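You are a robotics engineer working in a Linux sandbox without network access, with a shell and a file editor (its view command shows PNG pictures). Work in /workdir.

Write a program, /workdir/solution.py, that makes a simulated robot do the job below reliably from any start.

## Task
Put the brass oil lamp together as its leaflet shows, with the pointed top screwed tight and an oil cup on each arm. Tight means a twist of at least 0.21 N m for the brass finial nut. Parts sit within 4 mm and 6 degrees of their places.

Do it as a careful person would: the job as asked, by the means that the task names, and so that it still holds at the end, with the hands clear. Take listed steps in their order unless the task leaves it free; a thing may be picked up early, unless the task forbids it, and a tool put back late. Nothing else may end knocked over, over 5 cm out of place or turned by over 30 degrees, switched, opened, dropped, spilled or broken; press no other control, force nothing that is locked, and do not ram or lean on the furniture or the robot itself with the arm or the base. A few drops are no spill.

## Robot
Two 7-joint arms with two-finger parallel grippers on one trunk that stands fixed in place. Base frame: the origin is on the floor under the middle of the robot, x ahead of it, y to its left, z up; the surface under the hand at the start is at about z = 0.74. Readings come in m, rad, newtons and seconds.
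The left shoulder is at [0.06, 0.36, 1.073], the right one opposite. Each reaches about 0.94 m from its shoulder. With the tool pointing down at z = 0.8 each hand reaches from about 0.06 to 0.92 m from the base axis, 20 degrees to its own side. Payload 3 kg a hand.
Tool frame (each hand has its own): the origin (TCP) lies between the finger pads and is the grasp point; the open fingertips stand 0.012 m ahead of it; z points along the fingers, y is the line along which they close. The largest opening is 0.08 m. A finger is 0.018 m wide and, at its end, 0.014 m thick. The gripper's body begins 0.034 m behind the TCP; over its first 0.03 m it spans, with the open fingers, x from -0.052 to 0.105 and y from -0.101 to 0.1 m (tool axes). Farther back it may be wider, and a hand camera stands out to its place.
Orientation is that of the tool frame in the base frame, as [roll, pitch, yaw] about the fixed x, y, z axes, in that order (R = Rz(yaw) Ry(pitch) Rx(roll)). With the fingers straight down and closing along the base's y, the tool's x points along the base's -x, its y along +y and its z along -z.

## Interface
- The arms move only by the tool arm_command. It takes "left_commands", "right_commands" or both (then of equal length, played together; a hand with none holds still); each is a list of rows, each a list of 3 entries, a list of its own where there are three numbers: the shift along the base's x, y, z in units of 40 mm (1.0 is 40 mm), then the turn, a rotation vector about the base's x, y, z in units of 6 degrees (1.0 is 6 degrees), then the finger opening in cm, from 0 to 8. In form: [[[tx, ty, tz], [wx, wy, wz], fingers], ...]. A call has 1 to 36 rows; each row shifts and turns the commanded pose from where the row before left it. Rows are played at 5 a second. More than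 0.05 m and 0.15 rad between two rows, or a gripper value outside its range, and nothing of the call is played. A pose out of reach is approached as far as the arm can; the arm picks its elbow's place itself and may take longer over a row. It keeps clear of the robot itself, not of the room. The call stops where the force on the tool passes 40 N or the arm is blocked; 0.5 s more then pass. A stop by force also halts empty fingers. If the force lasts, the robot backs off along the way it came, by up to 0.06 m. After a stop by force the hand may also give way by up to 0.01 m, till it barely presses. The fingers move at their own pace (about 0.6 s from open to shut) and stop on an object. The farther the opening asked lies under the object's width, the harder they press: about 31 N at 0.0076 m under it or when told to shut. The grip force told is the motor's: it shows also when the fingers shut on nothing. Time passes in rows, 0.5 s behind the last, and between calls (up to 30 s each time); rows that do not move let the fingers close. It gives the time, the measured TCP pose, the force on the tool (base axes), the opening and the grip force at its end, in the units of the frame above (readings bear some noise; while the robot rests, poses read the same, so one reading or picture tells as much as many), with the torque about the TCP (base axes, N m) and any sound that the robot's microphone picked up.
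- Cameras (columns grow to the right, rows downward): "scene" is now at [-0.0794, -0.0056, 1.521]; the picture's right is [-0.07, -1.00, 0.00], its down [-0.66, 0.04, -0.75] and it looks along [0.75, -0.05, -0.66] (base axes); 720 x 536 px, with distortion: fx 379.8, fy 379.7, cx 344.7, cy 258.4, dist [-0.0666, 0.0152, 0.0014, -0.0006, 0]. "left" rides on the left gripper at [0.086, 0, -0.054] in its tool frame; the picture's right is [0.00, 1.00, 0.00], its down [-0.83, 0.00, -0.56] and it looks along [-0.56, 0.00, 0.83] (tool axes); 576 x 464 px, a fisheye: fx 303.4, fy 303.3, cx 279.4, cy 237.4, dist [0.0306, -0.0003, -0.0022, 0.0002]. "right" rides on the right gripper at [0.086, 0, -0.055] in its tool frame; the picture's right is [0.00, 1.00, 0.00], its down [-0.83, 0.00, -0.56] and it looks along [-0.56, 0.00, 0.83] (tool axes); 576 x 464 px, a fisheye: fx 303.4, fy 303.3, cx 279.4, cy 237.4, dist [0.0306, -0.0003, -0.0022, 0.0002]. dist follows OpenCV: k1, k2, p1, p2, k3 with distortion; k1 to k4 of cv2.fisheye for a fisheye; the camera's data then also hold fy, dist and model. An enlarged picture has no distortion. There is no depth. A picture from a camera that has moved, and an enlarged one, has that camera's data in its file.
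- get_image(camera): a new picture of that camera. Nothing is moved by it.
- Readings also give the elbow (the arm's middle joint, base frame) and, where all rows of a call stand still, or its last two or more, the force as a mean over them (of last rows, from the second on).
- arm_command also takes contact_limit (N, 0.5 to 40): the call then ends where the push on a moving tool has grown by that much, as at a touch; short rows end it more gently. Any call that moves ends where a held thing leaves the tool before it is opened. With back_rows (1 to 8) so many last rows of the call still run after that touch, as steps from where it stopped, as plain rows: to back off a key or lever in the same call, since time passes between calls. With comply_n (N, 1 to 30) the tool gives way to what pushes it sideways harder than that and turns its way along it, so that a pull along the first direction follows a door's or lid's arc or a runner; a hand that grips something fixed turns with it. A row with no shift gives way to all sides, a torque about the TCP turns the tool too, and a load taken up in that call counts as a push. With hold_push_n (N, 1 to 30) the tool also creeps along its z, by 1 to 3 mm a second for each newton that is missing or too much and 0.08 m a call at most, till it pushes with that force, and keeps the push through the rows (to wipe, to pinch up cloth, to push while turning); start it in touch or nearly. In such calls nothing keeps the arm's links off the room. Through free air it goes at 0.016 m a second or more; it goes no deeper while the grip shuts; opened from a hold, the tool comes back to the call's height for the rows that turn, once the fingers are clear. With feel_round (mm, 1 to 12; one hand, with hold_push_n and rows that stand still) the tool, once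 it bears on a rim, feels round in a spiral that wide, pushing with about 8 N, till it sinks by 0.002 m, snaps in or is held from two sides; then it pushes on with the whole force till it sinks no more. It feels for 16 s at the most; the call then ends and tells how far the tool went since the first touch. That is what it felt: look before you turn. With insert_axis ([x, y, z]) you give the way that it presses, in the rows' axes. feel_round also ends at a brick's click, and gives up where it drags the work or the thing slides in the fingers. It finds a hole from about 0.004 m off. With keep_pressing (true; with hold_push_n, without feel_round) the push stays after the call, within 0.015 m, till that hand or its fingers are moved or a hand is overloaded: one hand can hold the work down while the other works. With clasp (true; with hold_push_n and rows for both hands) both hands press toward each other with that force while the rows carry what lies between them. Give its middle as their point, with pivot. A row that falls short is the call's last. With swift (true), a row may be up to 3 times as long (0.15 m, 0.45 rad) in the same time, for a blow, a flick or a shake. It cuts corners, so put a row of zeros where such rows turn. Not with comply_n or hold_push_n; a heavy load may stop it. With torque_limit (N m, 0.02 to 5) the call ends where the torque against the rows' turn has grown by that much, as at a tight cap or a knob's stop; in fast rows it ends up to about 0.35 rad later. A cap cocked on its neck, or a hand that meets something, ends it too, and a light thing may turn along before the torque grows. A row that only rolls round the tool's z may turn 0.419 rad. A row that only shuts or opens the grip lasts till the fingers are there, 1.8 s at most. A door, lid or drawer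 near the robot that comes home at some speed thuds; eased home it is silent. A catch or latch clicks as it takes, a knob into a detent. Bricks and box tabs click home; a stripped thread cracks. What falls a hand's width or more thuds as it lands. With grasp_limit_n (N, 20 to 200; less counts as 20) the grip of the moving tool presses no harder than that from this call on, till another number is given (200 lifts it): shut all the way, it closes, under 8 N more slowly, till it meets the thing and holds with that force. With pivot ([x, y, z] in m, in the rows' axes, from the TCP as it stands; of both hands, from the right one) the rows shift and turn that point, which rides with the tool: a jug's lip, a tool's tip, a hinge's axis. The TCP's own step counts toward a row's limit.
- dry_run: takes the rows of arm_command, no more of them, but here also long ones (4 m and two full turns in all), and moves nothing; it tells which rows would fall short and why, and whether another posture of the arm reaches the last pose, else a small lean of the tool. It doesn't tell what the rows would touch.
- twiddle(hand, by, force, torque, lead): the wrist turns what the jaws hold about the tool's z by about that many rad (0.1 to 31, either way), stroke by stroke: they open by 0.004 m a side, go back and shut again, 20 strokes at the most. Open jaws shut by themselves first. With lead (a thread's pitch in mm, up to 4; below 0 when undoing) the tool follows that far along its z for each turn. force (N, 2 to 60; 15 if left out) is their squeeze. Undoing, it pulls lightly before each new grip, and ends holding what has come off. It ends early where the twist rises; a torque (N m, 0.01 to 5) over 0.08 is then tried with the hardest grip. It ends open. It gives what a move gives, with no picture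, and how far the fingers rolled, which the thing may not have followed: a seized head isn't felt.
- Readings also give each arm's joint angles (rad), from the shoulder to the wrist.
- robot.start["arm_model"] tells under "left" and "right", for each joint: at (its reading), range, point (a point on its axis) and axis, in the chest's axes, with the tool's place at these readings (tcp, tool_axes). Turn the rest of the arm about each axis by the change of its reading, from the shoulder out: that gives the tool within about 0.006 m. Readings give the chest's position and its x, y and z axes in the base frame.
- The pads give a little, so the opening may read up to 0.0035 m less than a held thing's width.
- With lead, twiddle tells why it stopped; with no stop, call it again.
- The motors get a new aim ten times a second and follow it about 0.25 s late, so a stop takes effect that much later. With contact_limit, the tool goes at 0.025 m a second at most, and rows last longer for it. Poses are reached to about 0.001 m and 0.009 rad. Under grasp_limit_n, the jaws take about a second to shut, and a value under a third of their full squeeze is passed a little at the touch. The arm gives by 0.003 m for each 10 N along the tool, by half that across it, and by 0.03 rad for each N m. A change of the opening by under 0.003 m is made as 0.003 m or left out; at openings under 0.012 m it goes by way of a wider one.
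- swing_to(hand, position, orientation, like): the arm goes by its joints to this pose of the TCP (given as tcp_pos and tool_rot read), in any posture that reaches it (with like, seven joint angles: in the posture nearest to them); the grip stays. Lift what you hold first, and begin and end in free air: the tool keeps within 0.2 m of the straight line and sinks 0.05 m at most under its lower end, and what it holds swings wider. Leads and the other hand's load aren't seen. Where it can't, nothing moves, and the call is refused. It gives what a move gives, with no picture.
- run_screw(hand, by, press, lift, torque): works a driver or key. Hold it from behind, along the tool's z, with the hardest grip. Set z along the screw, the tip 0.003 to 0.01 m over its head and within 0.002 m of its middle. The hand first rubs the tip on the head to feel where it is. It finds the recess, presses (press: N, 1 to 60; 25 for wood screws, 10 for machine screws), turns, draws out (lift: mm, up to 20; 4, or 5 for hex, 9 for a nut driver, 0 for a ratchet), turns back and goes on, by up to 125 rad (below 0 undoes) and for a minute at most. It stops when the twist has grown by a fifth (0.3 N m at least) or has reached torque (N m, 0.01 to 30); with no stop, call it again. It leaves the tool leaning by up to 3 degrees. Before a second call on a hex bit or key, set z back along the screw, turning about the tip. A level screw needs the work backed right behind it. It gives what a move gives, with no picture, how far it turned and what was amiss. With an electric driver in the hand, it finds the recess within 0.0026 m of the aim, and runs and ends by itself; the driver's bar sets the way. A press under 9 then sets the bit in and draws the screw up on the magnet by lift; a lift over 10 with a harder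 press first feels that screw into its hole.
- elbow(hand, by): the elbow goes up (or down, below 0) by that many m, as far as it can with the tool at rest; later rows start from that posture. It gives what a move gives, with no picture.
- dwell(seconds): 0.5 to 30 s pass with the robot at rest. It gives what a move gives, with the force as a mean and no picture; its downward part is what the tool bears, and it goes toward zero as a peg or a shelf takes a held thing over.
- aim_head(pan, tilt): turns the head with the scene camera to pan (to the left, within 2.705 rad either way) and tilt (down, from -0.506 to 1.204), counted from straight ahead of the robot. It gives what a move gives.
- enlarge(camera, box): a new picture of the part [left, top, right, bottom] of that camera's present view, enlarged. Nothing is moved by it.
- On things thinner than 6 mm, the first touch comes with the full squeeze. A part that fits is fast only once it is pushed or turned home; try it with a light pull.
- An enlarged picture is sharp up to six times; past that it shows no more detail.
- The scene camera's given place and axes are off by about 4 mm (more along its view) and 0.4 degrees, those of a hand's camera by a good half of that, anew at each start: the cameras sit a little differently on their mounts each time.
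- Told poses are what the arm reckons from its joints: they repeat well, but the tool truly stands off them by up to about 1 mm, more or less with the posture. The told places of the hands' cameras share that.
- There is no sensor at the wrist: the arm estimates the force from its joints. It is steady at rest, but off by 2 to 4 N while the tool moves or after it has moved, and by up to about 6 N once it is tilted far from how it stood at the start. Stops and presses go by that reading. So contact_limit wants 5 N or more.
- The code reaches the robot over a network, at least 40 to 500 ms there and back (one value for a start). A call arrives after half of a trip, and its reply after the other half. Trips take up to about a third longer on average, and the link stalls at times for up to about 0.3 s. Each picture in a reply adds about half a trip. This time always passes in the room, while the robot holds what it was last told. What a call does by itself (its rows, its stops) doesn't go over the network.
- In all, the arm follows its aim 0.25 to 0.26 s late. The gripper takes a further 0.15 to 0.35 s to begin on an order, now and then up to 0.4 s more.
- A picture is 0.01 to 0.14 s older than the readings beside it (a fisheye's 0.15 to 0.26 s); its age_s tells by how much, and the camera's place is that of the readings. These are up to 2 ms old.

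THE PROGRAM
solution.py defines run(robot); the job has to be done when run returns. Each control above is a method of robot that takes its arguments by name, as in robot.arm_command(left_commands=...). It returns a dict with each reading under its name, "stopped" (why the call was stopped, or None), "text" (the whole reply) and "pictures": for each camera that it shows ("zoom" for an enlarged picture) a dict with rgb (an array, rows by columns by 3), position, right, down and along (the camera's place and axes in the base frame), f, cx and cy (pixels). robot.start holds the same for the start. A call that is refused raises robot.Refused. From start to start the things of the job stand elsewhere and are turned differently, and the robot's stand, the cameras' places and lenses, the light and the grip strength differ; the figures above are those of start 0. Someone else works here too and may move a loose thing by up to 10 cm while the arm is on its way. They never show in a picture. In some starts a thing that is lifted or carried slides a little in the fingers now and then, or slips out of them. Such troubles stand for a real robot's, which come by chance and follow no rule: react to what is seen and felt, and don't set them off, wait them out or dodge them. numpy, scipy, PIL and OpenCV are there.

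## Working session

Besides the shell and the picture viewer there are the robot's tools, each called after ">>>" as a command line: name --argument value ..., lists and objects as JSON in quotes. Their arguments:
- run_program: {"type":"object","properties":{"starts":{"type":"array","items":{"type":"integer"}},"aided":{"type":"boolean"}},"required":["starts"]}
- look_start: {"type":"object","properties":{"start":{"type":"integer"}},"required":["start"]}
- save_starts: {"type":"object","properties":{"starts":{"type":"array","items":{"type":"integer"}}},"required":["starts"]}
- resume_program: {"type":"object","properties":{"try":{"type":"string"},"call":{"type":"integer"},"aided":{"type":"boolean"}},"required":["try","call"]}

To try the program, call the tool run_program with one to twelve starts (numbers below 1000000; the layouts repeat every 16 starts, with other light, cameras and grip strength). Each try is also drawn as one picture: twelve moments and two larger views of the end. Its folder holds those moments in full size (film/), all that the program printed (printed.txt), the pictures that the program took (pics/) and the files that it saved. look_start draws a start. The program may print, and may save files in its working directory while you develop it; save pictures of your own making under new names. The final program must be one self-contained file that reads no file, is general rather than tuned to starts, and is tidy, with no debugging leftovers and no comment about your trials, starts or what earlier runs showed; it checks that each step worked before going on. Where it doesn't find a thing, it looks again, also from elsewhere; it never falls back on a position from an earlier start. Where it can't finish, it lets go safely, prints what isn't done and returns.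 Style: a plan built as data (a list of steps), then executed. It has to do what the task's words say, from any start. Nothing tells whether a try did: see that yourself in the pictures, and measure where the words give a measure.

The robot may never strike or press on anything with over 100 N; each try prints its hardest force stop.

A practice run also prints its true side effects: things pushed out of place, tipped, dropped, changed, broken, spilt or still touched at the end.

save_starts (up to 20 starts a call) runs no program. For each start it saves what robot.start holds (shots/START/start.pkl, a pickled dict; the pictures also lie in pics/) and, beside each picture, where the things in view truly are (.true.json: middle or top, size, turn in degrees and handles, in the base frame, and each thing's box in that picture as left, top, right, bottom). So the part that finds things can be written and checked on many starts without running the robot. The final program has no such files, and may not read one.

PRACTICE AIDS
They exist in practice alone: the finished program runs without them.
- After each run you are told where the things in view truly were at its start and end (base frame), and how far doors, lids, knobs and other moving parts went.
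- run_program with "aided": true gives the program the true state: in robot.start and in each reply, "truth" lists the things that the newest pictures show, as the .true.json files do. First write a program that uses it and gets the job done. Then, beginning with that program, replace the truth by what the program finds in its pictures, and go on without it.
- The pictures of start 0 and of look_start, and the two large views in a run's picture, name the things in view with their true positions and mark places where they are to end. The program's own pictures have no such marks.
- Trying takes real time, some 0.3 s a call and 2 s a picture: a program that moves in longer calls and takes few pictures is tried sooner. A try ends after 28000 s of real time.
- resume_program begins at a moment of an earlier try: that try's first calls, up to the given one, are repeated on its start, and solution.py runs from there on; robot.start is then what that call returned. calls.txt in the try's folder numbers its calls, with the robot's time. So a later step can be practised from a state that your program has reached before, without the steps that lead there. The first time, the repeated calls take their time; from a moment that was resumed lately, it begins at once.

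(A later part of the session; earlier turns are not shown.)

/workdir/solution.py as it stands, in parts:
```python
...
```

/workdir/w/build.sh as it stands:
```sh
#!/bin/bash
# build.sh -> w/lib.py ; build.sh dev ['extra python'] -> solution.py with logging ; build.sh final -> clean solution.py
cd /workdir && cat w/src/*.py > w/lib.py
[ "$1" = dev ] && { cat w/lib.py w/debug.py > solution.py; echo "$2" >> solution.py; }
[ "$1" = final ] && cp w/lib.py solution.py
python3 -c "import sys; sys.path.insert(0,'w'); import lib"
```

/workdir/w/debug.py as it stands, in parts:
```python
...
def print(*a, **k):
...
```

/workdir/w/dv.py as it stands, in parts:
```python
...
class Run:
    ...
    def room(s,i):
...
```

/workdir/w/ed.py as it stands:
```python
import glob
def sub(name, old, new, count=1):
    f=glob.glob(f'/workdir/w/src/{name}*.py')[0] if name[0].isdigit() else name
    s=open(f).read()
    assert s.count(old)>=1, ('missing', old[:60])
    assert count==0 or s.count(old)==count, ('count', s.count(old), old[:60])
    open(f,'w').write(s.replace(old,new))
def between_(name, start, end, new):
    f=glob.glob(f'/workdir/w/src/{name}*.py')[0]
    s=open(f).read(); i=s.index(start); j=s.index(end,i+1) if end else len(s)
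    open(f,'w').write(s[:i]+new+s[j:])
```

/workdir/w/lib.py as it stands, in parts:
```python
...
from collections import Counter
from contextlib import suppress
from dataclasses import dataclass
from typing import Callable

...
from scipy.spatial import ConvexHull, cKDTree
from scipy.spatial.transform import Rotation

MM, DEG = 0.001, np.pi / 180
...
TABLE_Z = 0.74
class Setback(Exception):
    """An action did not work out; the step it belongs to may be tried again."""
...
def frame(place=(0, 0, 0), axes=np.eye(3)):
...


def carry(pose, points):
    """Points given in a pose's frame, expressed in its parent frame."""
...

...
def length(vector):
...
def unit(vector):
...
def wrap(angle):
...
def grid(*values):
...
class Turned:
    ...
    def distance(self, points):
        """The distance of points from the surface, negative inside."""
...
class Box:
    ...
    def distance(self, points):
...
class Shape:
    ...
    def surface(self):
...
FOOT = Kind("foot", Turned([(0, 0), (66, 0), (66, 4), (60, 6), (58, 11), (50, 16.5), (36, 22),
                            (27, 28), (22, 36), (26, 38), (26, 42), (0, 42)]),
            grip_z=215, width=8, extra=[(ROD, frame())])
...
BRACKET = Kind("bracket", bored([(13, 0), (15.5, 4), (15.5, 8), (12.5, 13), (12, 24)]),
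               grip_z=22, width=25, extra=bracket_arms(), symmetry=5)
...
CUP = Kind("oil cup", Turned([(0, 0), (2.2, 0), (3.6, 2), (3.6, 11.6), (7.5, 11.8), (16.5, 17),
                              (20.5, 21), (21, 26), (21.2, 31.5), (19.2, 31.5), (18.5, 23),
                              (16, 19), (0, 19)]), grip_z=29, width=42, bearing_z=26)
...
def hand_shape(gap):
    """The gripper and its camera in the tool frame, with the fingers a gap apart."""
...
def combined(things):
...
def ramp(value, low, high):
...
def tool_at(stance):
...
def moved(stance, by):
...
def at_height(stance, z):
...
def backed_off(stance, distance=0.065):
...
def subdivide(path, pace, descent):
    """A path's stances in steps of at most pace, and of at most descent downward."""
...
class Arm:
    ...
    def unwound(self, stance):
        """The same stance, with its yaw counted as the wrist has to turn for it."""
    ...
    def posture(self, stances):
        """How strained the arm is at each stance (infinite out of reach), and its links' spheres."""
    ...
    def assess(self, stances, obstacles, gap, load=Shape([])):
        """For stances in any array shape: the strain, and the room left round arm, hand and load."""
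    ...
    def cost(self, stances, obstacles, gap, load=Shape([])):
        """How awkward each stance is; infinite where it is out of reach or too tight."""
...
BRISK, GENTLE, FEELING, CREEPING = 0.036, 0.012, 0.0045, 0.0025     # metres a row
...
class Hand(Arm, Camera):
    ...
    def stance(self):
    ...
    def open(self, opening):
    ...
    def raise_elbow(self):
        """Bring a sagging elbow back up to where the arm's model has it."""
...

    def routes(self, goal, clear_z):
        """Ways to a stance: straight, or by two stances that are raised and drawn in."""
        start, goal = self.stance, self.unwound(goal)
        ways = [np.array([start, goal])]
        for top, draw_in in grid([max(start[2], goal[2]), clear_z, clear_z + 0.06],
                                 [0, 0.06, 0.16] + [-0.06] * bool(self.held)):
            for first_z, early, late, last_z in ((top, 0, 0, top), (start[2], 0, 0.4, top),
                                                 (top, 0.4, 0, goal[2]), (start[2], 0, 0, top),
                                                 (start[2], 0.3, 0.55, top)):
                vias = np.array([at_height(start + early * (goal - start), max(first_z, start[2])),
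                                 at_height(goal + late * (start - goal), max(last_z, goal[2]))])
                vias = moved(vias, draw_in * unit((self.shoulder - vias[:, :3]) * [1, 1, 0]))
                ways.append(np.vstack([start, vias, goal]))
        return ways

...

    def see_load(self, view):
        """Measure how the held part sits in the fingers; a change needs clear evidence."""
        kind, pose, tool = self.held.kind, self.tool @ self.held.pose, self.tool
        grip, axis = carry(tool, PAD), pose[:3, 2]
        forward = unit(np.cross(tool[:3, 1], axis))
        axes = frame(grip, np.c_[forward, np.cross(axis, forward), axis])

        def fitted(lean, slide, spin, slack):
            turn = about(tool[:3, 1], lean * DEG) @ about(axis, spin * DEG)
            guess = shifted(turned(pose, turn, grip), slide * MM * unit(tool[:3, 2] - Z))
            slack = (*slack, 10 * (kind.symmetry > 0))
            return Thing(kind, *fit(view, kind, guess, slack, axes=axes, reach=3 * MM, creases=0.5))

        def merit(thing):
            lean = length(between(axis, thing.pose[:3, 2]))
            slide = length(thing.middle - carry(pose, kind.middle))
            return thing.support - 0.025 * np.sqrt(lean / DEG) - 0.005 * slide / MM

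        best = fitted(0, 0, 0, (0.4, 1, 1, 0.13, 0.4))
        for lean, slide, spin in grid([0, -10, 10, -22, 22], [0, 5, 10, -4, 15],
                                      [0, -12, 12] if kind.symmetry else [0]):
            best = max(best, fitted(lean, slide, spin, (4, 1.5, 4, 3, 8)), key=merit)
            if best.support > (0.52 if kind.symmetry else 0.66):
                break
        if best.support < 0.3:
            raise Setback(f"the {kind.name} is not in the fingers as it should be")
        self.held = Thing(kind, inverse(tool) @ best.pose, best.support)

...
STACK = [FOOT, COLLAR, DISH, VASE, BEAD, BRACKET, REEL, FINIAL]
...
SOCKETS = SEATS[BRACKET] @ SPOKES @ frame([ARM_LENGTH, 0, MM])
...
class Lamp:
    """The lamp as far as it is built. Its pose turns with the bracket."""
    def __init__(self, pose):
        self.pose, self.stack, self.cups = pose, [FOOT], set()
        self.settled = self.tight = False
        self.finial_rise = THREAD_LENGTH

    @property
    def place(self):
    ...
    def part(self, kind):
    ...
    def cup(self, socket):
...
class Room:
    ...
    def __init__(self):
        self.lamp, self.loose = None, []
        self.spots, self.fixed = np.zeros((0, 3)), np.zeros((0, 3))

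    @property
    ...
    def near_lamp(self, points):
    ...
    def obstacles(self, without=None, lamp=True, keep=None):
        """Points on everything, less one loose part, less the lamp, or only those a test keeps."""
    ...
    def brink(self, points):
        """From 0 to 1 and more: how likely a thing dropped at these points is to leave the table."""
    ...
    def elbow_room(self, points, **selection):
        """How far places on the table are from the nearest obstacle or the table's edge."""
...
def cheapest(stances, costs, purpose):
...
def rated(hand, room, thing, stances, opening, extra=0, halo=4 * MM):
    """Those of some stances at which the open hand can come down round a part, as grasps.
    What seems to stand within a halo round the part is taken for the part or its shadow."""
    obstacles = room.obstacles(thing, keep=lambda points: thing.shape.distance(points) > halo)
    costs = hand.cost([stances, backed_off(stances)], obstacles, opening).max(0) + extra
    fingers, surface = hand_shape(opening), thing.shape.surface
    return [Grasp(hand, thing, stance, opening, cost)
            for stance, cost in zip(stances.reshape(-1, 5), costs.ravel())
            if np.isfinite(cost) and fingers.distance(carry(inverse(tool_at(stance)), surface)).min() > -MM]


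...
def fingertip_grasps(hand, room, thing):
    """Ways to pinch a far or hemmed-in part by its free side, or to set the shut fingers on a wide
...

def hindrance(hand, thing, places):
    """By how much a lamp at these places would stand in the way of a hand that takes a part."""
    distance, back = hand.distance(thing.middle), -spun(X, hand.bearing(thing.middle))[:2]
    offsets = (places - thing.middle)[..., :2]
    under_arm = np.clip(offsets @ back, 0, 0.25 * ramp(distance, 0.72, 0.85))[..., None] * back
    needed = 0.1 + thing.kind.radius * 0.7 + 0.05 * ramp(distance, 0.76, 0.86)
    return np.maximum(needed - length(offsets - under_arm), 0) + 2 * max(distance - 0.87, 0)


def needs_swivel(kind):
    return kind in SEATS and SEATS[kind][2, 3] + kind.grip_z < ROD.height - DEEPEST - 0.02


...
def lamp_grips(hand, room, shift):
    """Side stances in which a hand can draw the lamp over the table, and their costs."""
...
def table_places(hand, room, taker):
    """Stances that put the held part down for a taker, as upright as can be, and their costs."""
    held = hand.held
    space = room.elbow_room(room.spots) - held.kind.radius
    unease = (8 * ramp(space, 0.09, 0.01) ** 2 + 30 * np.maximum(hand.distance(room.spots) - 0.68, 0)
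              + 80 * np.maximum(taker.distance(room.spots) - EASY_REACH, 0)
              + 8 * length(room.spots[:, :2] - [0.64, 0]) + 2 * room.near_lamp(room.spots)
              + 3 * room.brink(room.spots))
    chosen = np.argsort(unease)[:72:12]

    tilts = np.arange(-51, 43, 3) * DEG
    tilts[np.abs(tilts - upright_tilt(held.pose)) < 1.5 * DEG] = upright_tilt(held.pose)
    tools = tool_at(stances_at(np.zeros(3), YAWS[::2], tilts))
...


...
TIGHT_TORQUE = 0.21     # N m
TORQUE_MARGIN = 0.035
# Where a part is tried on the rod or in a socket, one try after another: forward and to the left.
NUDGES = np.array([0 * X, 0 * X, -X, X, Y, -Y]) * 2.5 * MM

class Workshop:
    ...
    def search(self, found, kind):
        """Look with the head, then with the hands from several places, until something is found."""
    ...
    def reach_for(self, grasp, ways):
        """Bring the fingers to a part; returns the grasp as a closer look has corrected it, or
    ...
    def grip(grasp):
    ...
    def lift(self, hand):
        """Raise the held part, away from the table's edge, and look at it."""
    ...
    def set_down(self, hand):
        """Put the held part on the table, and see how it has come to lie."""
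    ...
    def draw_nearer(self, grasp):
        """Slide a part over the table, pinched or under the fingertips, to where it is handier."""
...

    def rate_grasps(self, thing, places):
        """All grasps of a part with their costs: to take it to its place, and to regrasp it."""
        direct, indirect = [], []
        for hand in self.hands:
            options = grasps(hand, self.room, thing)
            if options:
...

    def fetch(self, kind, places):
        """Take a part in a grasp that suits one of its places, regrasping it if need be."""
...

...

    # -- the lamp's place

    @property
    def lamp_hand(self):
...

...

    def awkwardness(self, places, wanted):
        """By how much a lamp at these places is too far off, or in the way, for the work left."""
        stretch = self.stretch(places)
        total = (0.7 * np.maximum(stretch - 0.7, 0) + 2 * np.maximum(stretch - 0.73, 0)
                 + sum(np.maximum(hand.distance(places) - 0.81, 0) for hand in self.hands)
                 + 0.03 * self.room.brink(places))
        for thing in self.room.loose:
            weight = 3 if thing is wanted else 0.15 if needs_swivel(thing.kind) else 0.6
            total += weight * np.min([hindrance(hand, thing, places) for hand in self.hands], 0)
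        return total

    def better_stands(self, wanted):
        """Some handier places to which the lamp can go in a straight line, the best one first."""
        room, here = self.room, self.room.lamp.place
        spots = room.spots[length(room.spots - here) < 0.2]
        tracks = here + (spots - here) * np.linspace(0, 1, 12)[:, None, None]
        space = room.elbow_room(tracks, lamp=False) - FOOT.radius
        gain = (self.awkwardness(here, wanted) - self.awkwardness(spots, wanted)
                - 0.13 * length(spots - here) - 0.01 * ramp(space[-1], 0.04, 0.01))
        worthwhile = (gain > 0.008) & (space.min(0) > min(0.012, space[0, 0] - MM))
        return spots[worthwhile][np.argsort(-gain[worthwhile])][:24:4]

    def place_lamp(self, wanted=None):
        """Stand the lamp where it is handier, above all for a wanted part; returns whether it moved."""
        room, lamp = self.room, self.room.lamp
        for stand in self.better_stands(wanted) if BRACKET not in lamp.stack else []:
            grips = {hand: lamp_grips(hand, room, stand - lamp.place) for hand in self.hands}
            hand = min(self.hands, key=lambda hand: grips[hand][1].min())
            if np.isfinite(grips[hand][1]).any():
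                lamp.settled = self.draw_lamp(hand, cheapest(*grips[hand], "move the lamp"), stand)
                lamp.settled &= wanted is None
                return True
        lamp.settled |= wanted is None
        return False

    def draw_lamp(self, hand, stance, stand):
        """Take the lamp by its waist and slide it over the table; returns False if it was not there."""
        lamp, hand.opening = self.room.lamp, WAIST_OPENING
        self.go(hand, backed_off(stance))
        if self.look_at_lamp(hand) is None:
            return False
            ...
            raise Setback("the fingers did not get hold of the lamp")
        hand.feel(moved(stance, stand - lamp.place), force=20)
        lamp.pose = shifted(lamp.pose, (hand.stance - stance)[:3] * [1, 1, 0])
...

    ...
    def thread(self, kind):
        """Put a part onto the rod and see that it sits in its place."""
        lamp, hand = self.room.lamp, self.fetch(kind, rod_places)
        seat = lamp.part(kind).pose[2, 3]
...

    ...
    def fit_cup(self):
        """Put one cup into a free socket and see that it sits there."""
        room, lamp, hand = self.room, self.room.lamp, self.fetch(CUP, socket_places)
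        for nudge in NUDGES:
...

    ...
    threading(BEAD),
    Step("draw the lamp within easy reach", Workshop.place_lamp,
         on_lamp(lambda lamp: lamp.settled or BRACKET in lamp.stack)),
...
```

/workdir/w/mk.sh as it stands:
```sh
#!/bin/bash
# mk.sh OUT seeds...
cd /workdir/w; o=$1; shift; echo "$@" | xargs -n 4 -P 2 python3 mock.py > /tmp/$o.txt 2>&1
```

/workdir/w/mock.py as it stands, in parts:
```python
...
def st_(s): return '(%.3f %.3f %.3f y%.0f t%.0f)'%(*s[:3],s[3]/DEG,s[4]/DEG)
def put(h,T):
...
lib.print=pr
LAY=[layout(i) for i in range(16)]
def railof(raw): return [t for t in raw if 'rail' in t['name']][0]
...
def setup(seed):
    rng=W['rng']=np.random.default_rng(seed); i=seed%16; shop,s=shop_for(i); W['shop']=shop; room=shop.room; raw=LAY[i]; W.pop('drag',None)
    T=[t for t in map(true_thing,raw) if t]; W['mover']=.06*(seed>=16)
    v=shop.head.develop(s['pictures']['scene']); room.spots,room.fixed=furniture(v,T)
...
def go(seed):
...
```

```bash
cd /workdir/w && sed -i 's/LAY=\[layout(i) for i in range(16)\]/LAY=[layout(18 if i==2 else i) for i in range(16)]/' mock.py && time ./mk.sh m0 0 1 2 3 12 28 17 33; cut -c1-500 /tmp/m0.txt
```

```text
12 FAIL 34s LAMP [ .74 -.09]; RE finial; Setback: the oil cup is out of reach.; Setback: the oil cup is out of reach.; Not done: put oil cup 5 on its arm; stand back and check the
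0 FAIL 35s LAMP [.69 .1 ]; RE finial; NOWAY (.710 .174 1.002 y45 t-16) (.615 -.020 .831 y285 t-16); Setback: the left hand has no free way.; NOWAY (.360 .560 1.080 y30 t-0) (.615 -.020 .831 y285 t-16); Setback: the left hand has no free way.; Not done: put oil cup 5 on its arm; stand back and check the
1 FAIL 14s LAMP [.68 .12]; pick stem r (.862 .035 .767 y206 t-46) c15; NOWAY (.658 .120 1.008 y15 t16) (.820 .014 .812 y206 t-46); Setback: the right hand has no free way.; pick stem r (.862 .035 .767 y206 t-46) c15; NOWAY (.360 -.560 1.080 y-30 t-0) (.820 .014 .812 y206 t-46); Setback: the right hand has no free way.; Not done: put the reel stem on the rod; put the finial on th
28 FAIL 36s LAMP [ .74 -.09]; RE finial; Setback: the oil cup is out of reach.; Setback: the oil cup is out of reach.; Not done: put oil cup 5 on its arm; stand back and check the
2 OK 33s LAMP [ .71 -.1 ]; RE finial
17 FAIL 13s LAMP [.68 .12]; pick stem r (.862 .034 .767 y206 t-46) c12; moved [.84 .08]; NOWAY (.658 .120 1.008 y15 t16) (.820 .013 .812 y206 t-46); Setback: the right hand has no free way.; Setback: the reel stem is out of reach.; Not done: put the reel stem on the rod; put the finial on th
3 OK 31s LAMP [ .74 -.09]; RE finial
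33 OK 31s LAMP [ .74 -.08]; RE finial
real	1m57.184s
user	3m51.040s
sys	0m0.559s
```

```bash
cd /workdir/w && cat > nw.py <<'EOF'
from mock import *
shop=go(int(sys.argv[1])); room=shop.room; h,s,g=W['noway']; put(h,tool_at(s))
ob=room.obstacles(); res=[]
for way in h.routes(g,room.top+.06):
    steps=subdivide(way,.02,.02); strain,space=h.assess(steps,ob,max(h.gap,h.opening),h.load); along=np.arange(len(steps))*4*MM
    wanted=np.minimum(0.025,np.minimum(space[0]+along,space[-1]+along[::-1])); k=np.argmin(space-wanted)
    res.append(((space-wanted)[k],np.isfinite(strain[2:-1]).all(),len(steps)-k,st_(steps[k]),(space[-12:]/MM).round()))
for r in sorted(res,key=lambda r:-r[0])[:5]: print(r)
print(room.lamp.place)
EOF
python3 nw.py 0 | cut -c1-250 & python3 nw.py 1 | cut -c1-250; wait
```

```text
1 FAIL 14s LAMP [.68 .12]; pick stem r (.862 .035 .767 y206 t-46) c15; NOWAY (.658 .120 1.008 y15 t16) (.820 .014 .812 y206 t-46); Setback: the right hand has no free way.; pick stem r (.862 .035 .767 y206 t-46) c15; NOWAY (.360 -.560 1.080 y-30 t-0)
(np.float64(-0.01584237561812854), np.True_, np.int64(4), '(0.767 -0.012 0.812 y206 t-46)', array([39., 34., 27., 21., 16., 14., 16., 15.,  8.,  5.,  4., 12.]))
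(np.float64(-0.01584237561812854), np.True_, np.int64(4), '(0.767 -0.012 0.812 y206 t-46)', array([39., 34., 27., 21., 16., 14., 16., 15.,  8.,  5.,  4., 12.]))
(np.float64(-0.01584237561812854), np.True_, np.int64(4), '(0.767 -0.012 0.812 y206 t-46)', array([39., 34., 27., 21., 16., 14., 15., 15.,  8.,  5.,  4., 12.]))
(np.float64(-0.0173732362347385), np.True_, np.int64(4), '(0.773 -0.009 0.812 y206 t-46)', array([40., 40., 40., 40., 37., 29., 20., 12.,  7.,  5.,  3., 12.]))
(np.float64(-0.0173732362347385), np.True_, np.int64(4), '(0.773 -0.009 0.812 y206 t-46)', array([40., 40., 40., 40., 37., 29., 20., 12.,  7.,  5.,  3., 12.]))
[0.675 0.125 0.74 ]
0 FAIL 36s LAMP [.69 .1 ]; RE finial; NOWAY (.710 .174 1.002 y45 t-16) (.615 -.020 .831 y285 t-16); Setback: the left hand has no free way.; NOWAY (.360 .560 1.080 y30 t-0) (.615 -.020 .831 y285 t-16); Setback: the left hand has no free way.; Not don
(np.float64(-0.014052868392468868), np.True_, np.int64(3), '(0.615 -0.020 0.870 y-75 t-16)', array([40., 40., 40., 40., 38., 34., 27., 11., 10.,  6.,  8., 12.]))
(np.float64(-0.014052868392468868), np.True_, np.int64(3), '(0.615 -0.020 0.870 y-75 t-16)', array([40., 40., 40., 40., 38., 34., 27., 11., 10.,  6.,  8., 12.]))
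(np.float64(-0.01418391401109281), np.True_, np.int64(3), '(0.615 -0.020 0.871 y-75 t-16)', array([40., 40., 40., 40., 40., 34., 31., 14., 10.,  5.,  8., 12.]))
(np.float64(-0.01418391401109281), np.True_, np.int64(3), '(0.615 -0.020 0.871 y-75 t-16)', array([40., 40., 40., 40., 40., 34., 31., 14., 10.,  5.,  8., 12.]))
(np.float64(-0.014187009540897818), np.True_, np.int64(3), '(0.615 -0.020 0.871 y-75 t-16)', array([40., 40., 40., 40., 40., 34., 31., 14., 10.,  5.,  8., 12.]))
[0.6875 0.1    0.74  ]
```

```bash
cd /workdir/w && cp -r src src_bak28 && cat > e.py <<'EOF'
from ed import *
sub('10','from contextlib import suppress\n','from contextlib import suppress\nfrom copy import copy\n')
sub('10','from scipy.spatial.transform','from scipy.spatial.distance import cdist\nfrom scipy.spatial.transform')
between_('50','    def routes(','    def see_load(','''    def way_out(self, stance, obstacles):
        """A few short steps from a stance toward free air."""
        way, directions = [stance], unit(grid([0, -1, 1], [0, -1, 1], [0, 1]))
        for _ in range(4):
            steps = moved(way[-1], 0.02 * directions)
            strain, space = self.assess(steps, obstacles, max(self.gap, self.opening), self.load)
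            way.append(steps[np.argmax(np.where(np.isfinite(strain), space, -1))])
        return way

    def routes(self, leaving, arriving, clear_z):
        """Ways that join two pieces of a path: straight, or by two stances raised and drawn in."""
        start, goal = leaving[-1], arriving[0]
        ways = [np.vstack([leaving, arriving])]
        for top, draw_in in grid([max(start[2], goal[2]), clear_z, clear_z + 0.06],
                                 [0, 0.06, 0.16] + [-0.06] * bool(self.held)):
            for first_z, early, late, last_z in ((top, 0, 0, top), (start[2], 0, 0.4, top),
                                                 (top, 0.4, 0, goal[2]), (start[2], 0, 0, top),
                                                 (start[2], 0.3, 0.55, top)):
                vias = np.array([at_height(start + early * (goal - start), max(first_z, start[2])),
                                 at_height(goal + late * (start - goal), max(last_z, goal[2]))])
                vias = moved(vias, draw_in * unit((self.shoulder - vias[:, :3]) * [1, 1, 0]))
                ways.append(np.vstack([leaving, vias, arriving]))
        return ways

    def travel(self, goal, room):
        """Go to a stance by a short way that keeps clear of everything."""
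        obstacles, clear_z = room.obstacles(), room.top + (0.085 if self.held else 0.06)
        start, goal = self.stance, self.unwound(goal)

        def effort(way):
            steps = subdivide(way, 0.02, 0.02)
            by_the_lamp = room.near_lamp(steps) & (steps[:, 2] < clear_z - 0.02)
            hazard = room.brink(steps) @ (steps[:, 2] - TABLE_Z) if self.held else 0
            return length(np.diff(way[:, :3], axis=0)).sum() + 0.015 * by_the_lamp.sum() + 0.3 * hazard

        def candidates():
            yield from sorted(self.routes([start], [goal], clear_z), key=effort)
            leaving, arriving = self.way_out(start, obstacles), self.way_out(goal, obstacles)[::-1]
            yield from sorted(self.routes(leaving, arriving, clear_z), key=effort)

        best, best_room = None, -0.012
        for way in candidates():
            steps = subdivide(way, 0.02, 0.02)
            strain, space = self.assess(steps, obstacles, max(self.gap, self.opening), self.load)
            along = np.arange(len(steps)) * 4 * MM
            wanted = np.minimum(0.025, np.minimum(space[0] + along, space[-1] + along[::-1]))
            if np.isfinite(strain[2:-1]).all() and np.min(space - wanted) > best_room:
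                best, best_room = way, np.min(space - wanted)
                if best_room > -4 * MM:
                    break
        if best is None:
            raise Setback(f"the {self.name} hand has no free way")
        self.raise_elbow()
        self.move(*best[1:], pace=BRISK, slop=0.012)
        self.raise_elbow()

''')
between_('70','def hindrance(','def needs_swivel(','''def girths(kind, heights):
    """The lamp's largest radius from some heights upward, by the time that a part is wanted."""
    lamp = Lamp(frame(Z * (TABLE_Z + 0.015)))
    lamp.stack, lamp.cups = STACK[:(STACK + [CUP]).index(kind)], range(len(SOCKETS) * (kind is CUP))
    points = combined(lamp.things).surface
    points = points[np.argsort(-points[:, 2])]
    return np.interp(-heights, -points[:, 2], np.maximum.accumulate(length(points[:, :2])), left=-1)


def hindrance(hands, room, thing, places):
    """By how much a lamp at these places would stand in the way of the hands that take a part."""
    bare, least = copy(room), np.full(len(places), 0.15)
    bare.lamp = None
    for ways, retreat, trouble in ((grasps, 0.07, 0), (fingertip_grasps, 0.1, 0.01)):
        options = {hand: ways(hand, bare, thing) for hand in hands}
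        for hand in filter(options.get, hands):
            stances = np.array([[grasp.stance, backed_off(grasp.stance, retreat)] for grasp in options[hand]])
            outline = hand_shape(options[hand][0].opening).surface[::7]
            links = hand.posture(stances.reshape(-1, 5))[1].reshape(len(stances), 2, -1, 3)
            centres = np.concatenate([links, carry(tool_at(stances), outline)], 2).reshape(len(stances), -1, 3)
            radii = np.tile(np.r_[hand.LINK_RADII + 0.01, np.full(len(outline), 3 * MM)], 2)
            for grasp, points, needed in zip(options[hand], centres,
                                             radii + girths(thing.kind, centres[..., 2] - radii)):
                space = np.min(cdist(places[:, :2], points[:, :2]) - needed, 1)
                backward = thing.upright * ramp(grasp.stance[4], 10 * DEG, -30 * DEG)
                least = np.minimum(least, np.maximum(0.025 - space, 0) + trouble
                                   + 0.001 * grasp.cost + 0.02 * backward)
        if any(options.values()):
            break
    return least


''')
sub('70','''    costs = hand.cost([stances, backed_off(stances)], obstacles, opening).max(0) + extra
''','''    costs = hand.cost([stances, backed_off(stances)], obstacles, opening).max(0) + extra
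    for failed in room.mishaps:
        costs += 8 * (length(wrap(stances - failed) * [20, 20, 20, 1, 0.3]) < 35 * DEG)
''')
sub('70','+ 2 * room.near_lamp(room.spots)\n              + 3 * room.brink(room.spots))','+ 3 * room.brink(room.spots)\n              + 2 * room.near_lamp(room.spots) + 8 * ramp(length(room.spots - room.lamp.goal), 0.2, 0.1))')
sub('60','''        self.settled = self.tight = False
''','''        self.settled = self.tight = False
        self.goal = self.place      # where it is to be drawn to
''')
sub('60','''        self.lamp, self.loose = None, []
''','''        self.lamp, self.loose = None, []
        self.mishaps = []           # stances at which a grasp has failed
''')
between_('80','    def fetch(','    # -- the lamp','''    def pick_up(self, options):
        """Lift a part in the best of some rated grasps; returns the hand, or None if it has moved."""
        chosen = min(options, key=lambda option: option[0])[1]
        try:
            if grasp := self.reach_for(chosen, grasps):
                self.grip(grasp)
                self.lift(grasp.hand)
        except Setback:
            self.room.mishaps.append(chosen.stance)
            raise
        return grasp and grasp.hand

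    def rearrange(self, things, options):
        """Put or slide one of some parts to where it can be taken better."""
        if options:
            if hand := self.pick_up(options):
                self.set_down(hand)
            return
        pinches = [grasp for hand in self.hands for thing in things
                   for grasp in fingertip_grasps(hand, self.room, thing)]
        if not pinches:
            raise Setback(f"the {things[0].kind.name} is out of reach")
        if grasp := self.reach_for(min(pinches, key=lambda pinch: pinch.cost), fingertip_grasps):
            self.draw_nearer(grasp)

    def fetch(self, kind):
        """Take a part in a grasp that suits one of its places, regrasping it if need be."""
        def lying_about():
            things = [thing for thing in self.room.loose if thing.kind is kind]
            if kind is CUP:
                return sorted(things, key=lambda cup: -self.lamp_hand.distance(cup.middle))
            return sorted(things, key=lambda thing: -thing.support)[:1]

        for _ in range(8):
            things, direct, indirect = self.search(lying_about, kind), [], []
            for thing in things:
                if not direct:
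                    direct, more = self.rate_grasps(thing)
                    indirect = indirect or more
            if direct:
                if hand := self.pick_up(direct):
                    return hand
            elif (indirect and not things[0].upright) or not self.make_way(things[0]):
                self.rearrange(things, indirect)
        raise Setback(f"no grasp of the {kind.name} suits its place")

''')
sub('80','def rate_grasps(self, thing, places):','def rate_grasps(self, thing):')
sub('80','''        direct, indirect = [], []
        for hand in self.hands:
            options = grasps''','''        direct, indirect, places = [], [], socket_places if thing.kind is CUP else rod_places
        for hand in self.hands:
            options = grasps''')
sub('80','self.fetch(kind, rod_places)','self.fetch(kind)'); sub('80','self.fetch(CUP, socket_places)','self.fetch(CUP)')
between_('80','    def awkwardness(','    def draw_lamp(','''    def awkwardness(self, places, wanted):
        """By how much a lamp at these places is too far off, or in the way, for the work left."""
        stretch = self.stretch(places)
        total = (0.7 * np.maximum(stretch - 0.7, 0) + 2 * np.maximum(stretch - 0.73, 0)
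                 + sum(np.maximum(hand.distance(places) - 0.81, 0) for hand in self.hands)
                 + 0.03 * self.room.brink(places))
        for thing in self.room.loose:
            weight = 5 if thing is wanted else 0.15 if needs_swivel(thing.kind) else 0.7
            total += weight * hindrance(self.hands, self.room, thing, places)
        return total

    def better_stands(self, wanted):
        """Some handier places to which the lamp can go in a straight line, the best one first."""
        room, here = self.room, self.room.lamp.place
        spots = np.vstack([here, room.spots[length(room.spots - here) < 0.2]])
        tracks = here + (spots - here) * np.linspace(0, 1, 12)[:, None, None]
        space, awkwardness = room.elbow_room(tracks, lamp=False) - FOOT.radius, self.awkwardness(spots, wanted)
        gain = awkwardness[0] - awkwardness - 0.13 * length(spots - here) - 0.01 * ramp(space[-1], 0.04, 0.01)
        worthwhile = (gain > 0.008) & (space.min(0) > min(0.012, space[0, 0] - MM))
        return spots[worthwhile][np.argsort(-gain[worthwhile])][:48:4]

    def lamp_move(self, wanted=None):
        """The hand and the stance with which to draw the lamp to a handier goal, if there is one."""
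        room, lamp = self.room, self.room.lamp
        for lamp.goal in self.better_stands(wanted) if BRACKET not in lamp.stack else []:
            grips = {hand: lamp_grips(hand, room, lamp.goal - lamp.place) for hand in self.hands}
            hand = min(self.hands, key=lambda hand: grips[hand][1].min())
            if np.isfinite(grips[hand][1]).any():
                return hand, cheapest(*grips[hand], "move the lamp")
        lamp.goal = lamp.place
        return None

    def make_way(self, wanted):
        """Stand the lamp where it is handier for a wanted part; returns whether there is such a place."""
        if move := self.lamp_move(wanted):
            self.room.lamp.settled = False
            self.draw_lamp(*move)
        return bool(move)

    def settle_lamp(self):
        """Stand the lamp within easy reach for good; what it would hide there is brought out first."""
        room, lamp = self.room, self.room.lamp
        for last_round in (False, False, False, False, True):
            move = self.lamp_move()
            hidden = [thing for thing in room.loose
                      if hindrance(self.hands, room, thing, lamp.goal[None])[0] > HIDDEN]
            if last_round or not hidden:
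                break
            options = self.rate_grasps(hidden[0])[1]
            if options or not self.make_way(hidden[0]):
                self.rearrange(hidden, options)
        lamp.settled = not move or self.draw_lamp(*move)

''')
sub('80','def draw_lamp(self, hand, stance, stand):','def draw_lamp(self, hand, stance):')
sub('80','slide it over the table; returns False','slide it to its goal; returns False')
sub('80','moved(stance, stand - lamp.place)','moved(stance, lamp.goal - lamp.place)')
sub('80','TORQUE_MARGIN = 0.035\n','TORQUE_MARGIN = 0.035\nHIDDEN = 0.025          # a part that the lamp hinders by this much can hardly be taken\n')
sub('90','Workshop.place_lamp','Workshop.settle_lamp')
EOF
python3 e.py && ./build.sh && python3 -c "
from lib import *
print(len(hand_shape(.05).surface))" && time ./mk.sh m0 $(seq 0 15); sort -n /tmp/m0.txt | cut -c1-420
```

```text
88
0 OK 49s LAMP [.69 .1 ]; RE finial
1 OK 69s LAMP [ .75 -.08]; RE stem; LAMP [.68 .07]; RE finial
2 OK 39s LAMP [ .71 -.11]; RE finial
3 OK 43s LAMP [ .74 -.09]; RE finial
4 OK 43s LAMP [ .73 -.1 ]; RE finial
5 OK 38s LAMP [ .74 -.09]; RE finial
6 OK 43s LAMP [ .68 -.03]; PINCH finial; RE finial
7 OK 38s LAMP [.7 .1]; PINCH finial; PINCH finial; RE finial
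8 OK 38s LAMP [ .7 -.05]; RE finial
9 OK 63s LAMP [.7 .14]; RE bead; RE finial
10 OK 36s LAMP [ .68 -.03]; RE finial
11 OK 41s LAMP [.71 .19]; RE finial
12 OK 72s LAMP [.8 .05]; RE cup; LAMP [ .74 -.09]; RE finial
13 OK 51s LAMP [.69 .1 ]; RE finial
14 OK 37s LAMP [.74 .09]; RE finial
15 OK 34s RE finial
real	6m40.065s
user	12m20.559s
sys	0m1.062s
```

```bash
cd /workdir/w && cat > e.py <<'EOF'
from ed import *
between_('70','def hindrance(','def needs_swivel(','''def clearances(hand, options, retreat, places):
    """For each of a hand's grasps of a part, the room that a lamp at each place would leave it."""
    stances = np.array([[grasp.stance, backed_off(grasp.stance, retreat)] for grasp in options])
    outline = np.vstack([hand_shape(options[0].opening).surface * [1, share, 1] for share in (0, 0.5, 1)])
    links = hand.posture(stances.reshape(-1, 5))[1].reshape(len(options), 2, -1, 3)
    centres = np.concatenate([links, carry(tool_at(stances), outline)], 2).reshape(len(options), -1, 3)
    radii = np.tile(np.r_[hand.LINK_RADII + 0.01, np.full(len(outline), 2 * MM)], 2)
    needed = radii + girths(options[0].thing.kind, centres[..., 2] - radii)
    return [np.min(cdist(places[:, :2], points[:, :2]) - need, 1) for points, need in zip(centres, needed)]


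def hindrance(hands, room, thing, places):
    """By how much a lamp at these places would stand in the way of the hands that take a part."""
    bare, least = copy(room), np.full(len(places), 0.15)
    bare.lamp = None
    for ways, retreat, trouble in ((grasps, 0.07, 0), (fingertip_grasps, 0.1, 0.01)):
        options = {hand: ways(hand, bare, thing) for hand in hands}
        for hand in filter(options.get, hands):
            for grasp, space in zip(options[hand], clearances(hand, options[hand], retreat, places)):
                backward = thing.upright * ramp(grasp.stance[4], 10 * DEG, -30 * DEG)
                least = np.minimum(least, np.maximum(0.025 - space, 0) + trouble
                                   + 0.001 * grasp.cost + 0.02 * backward)
        if any(options.values()):
            break
    return least


''')
EOF
python3 e.py && ./build.sh && time ./mk.sh m1 $(seq 16 31) $(seq 1000 1031); sort -n /tmp/m1.txt | sed 's/; RE finial$//; s/Setback: //g' | cut -c1-330
```

```text
Still running in the background as job /tmp/bash_jobs.1000/342378ff98e1 (pid 7888).
```

```bash
grep -c OK /tmp/m1.txt; sort -n /tmp/m1.txt | grep -E 'FAIL|Setback|pick|(LAMP.*){3}' | sed 's/; RE finial$//; s/Setback: //g; s/Not done.*//' | cut -c1-420
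```

```text
48
```

```bash
cd /workdir/w && sed -i "s/W\['mover'\]=.06\*(seed>=16)/W['mover']=float(os.environ.get('MV',.06))*(seed>=16)/" mock.py && MV=0.2 ./mk.sh m2 $(seq 32 63) $(seq 1032 1063); grep -c OK /tmp/m2.txt; sort -n /tmp/m2.txt | grep -E 'FAIL|Setback|pick|(LAMP.*){3}' | sed 's/; RE finial$//; s/Setback: //g; s/Not done.*//' | cut -c1-420
```

```text
Still running in the background as job /tmp/bash_jobs.1000/411d7610c915 (pid 8120).
```

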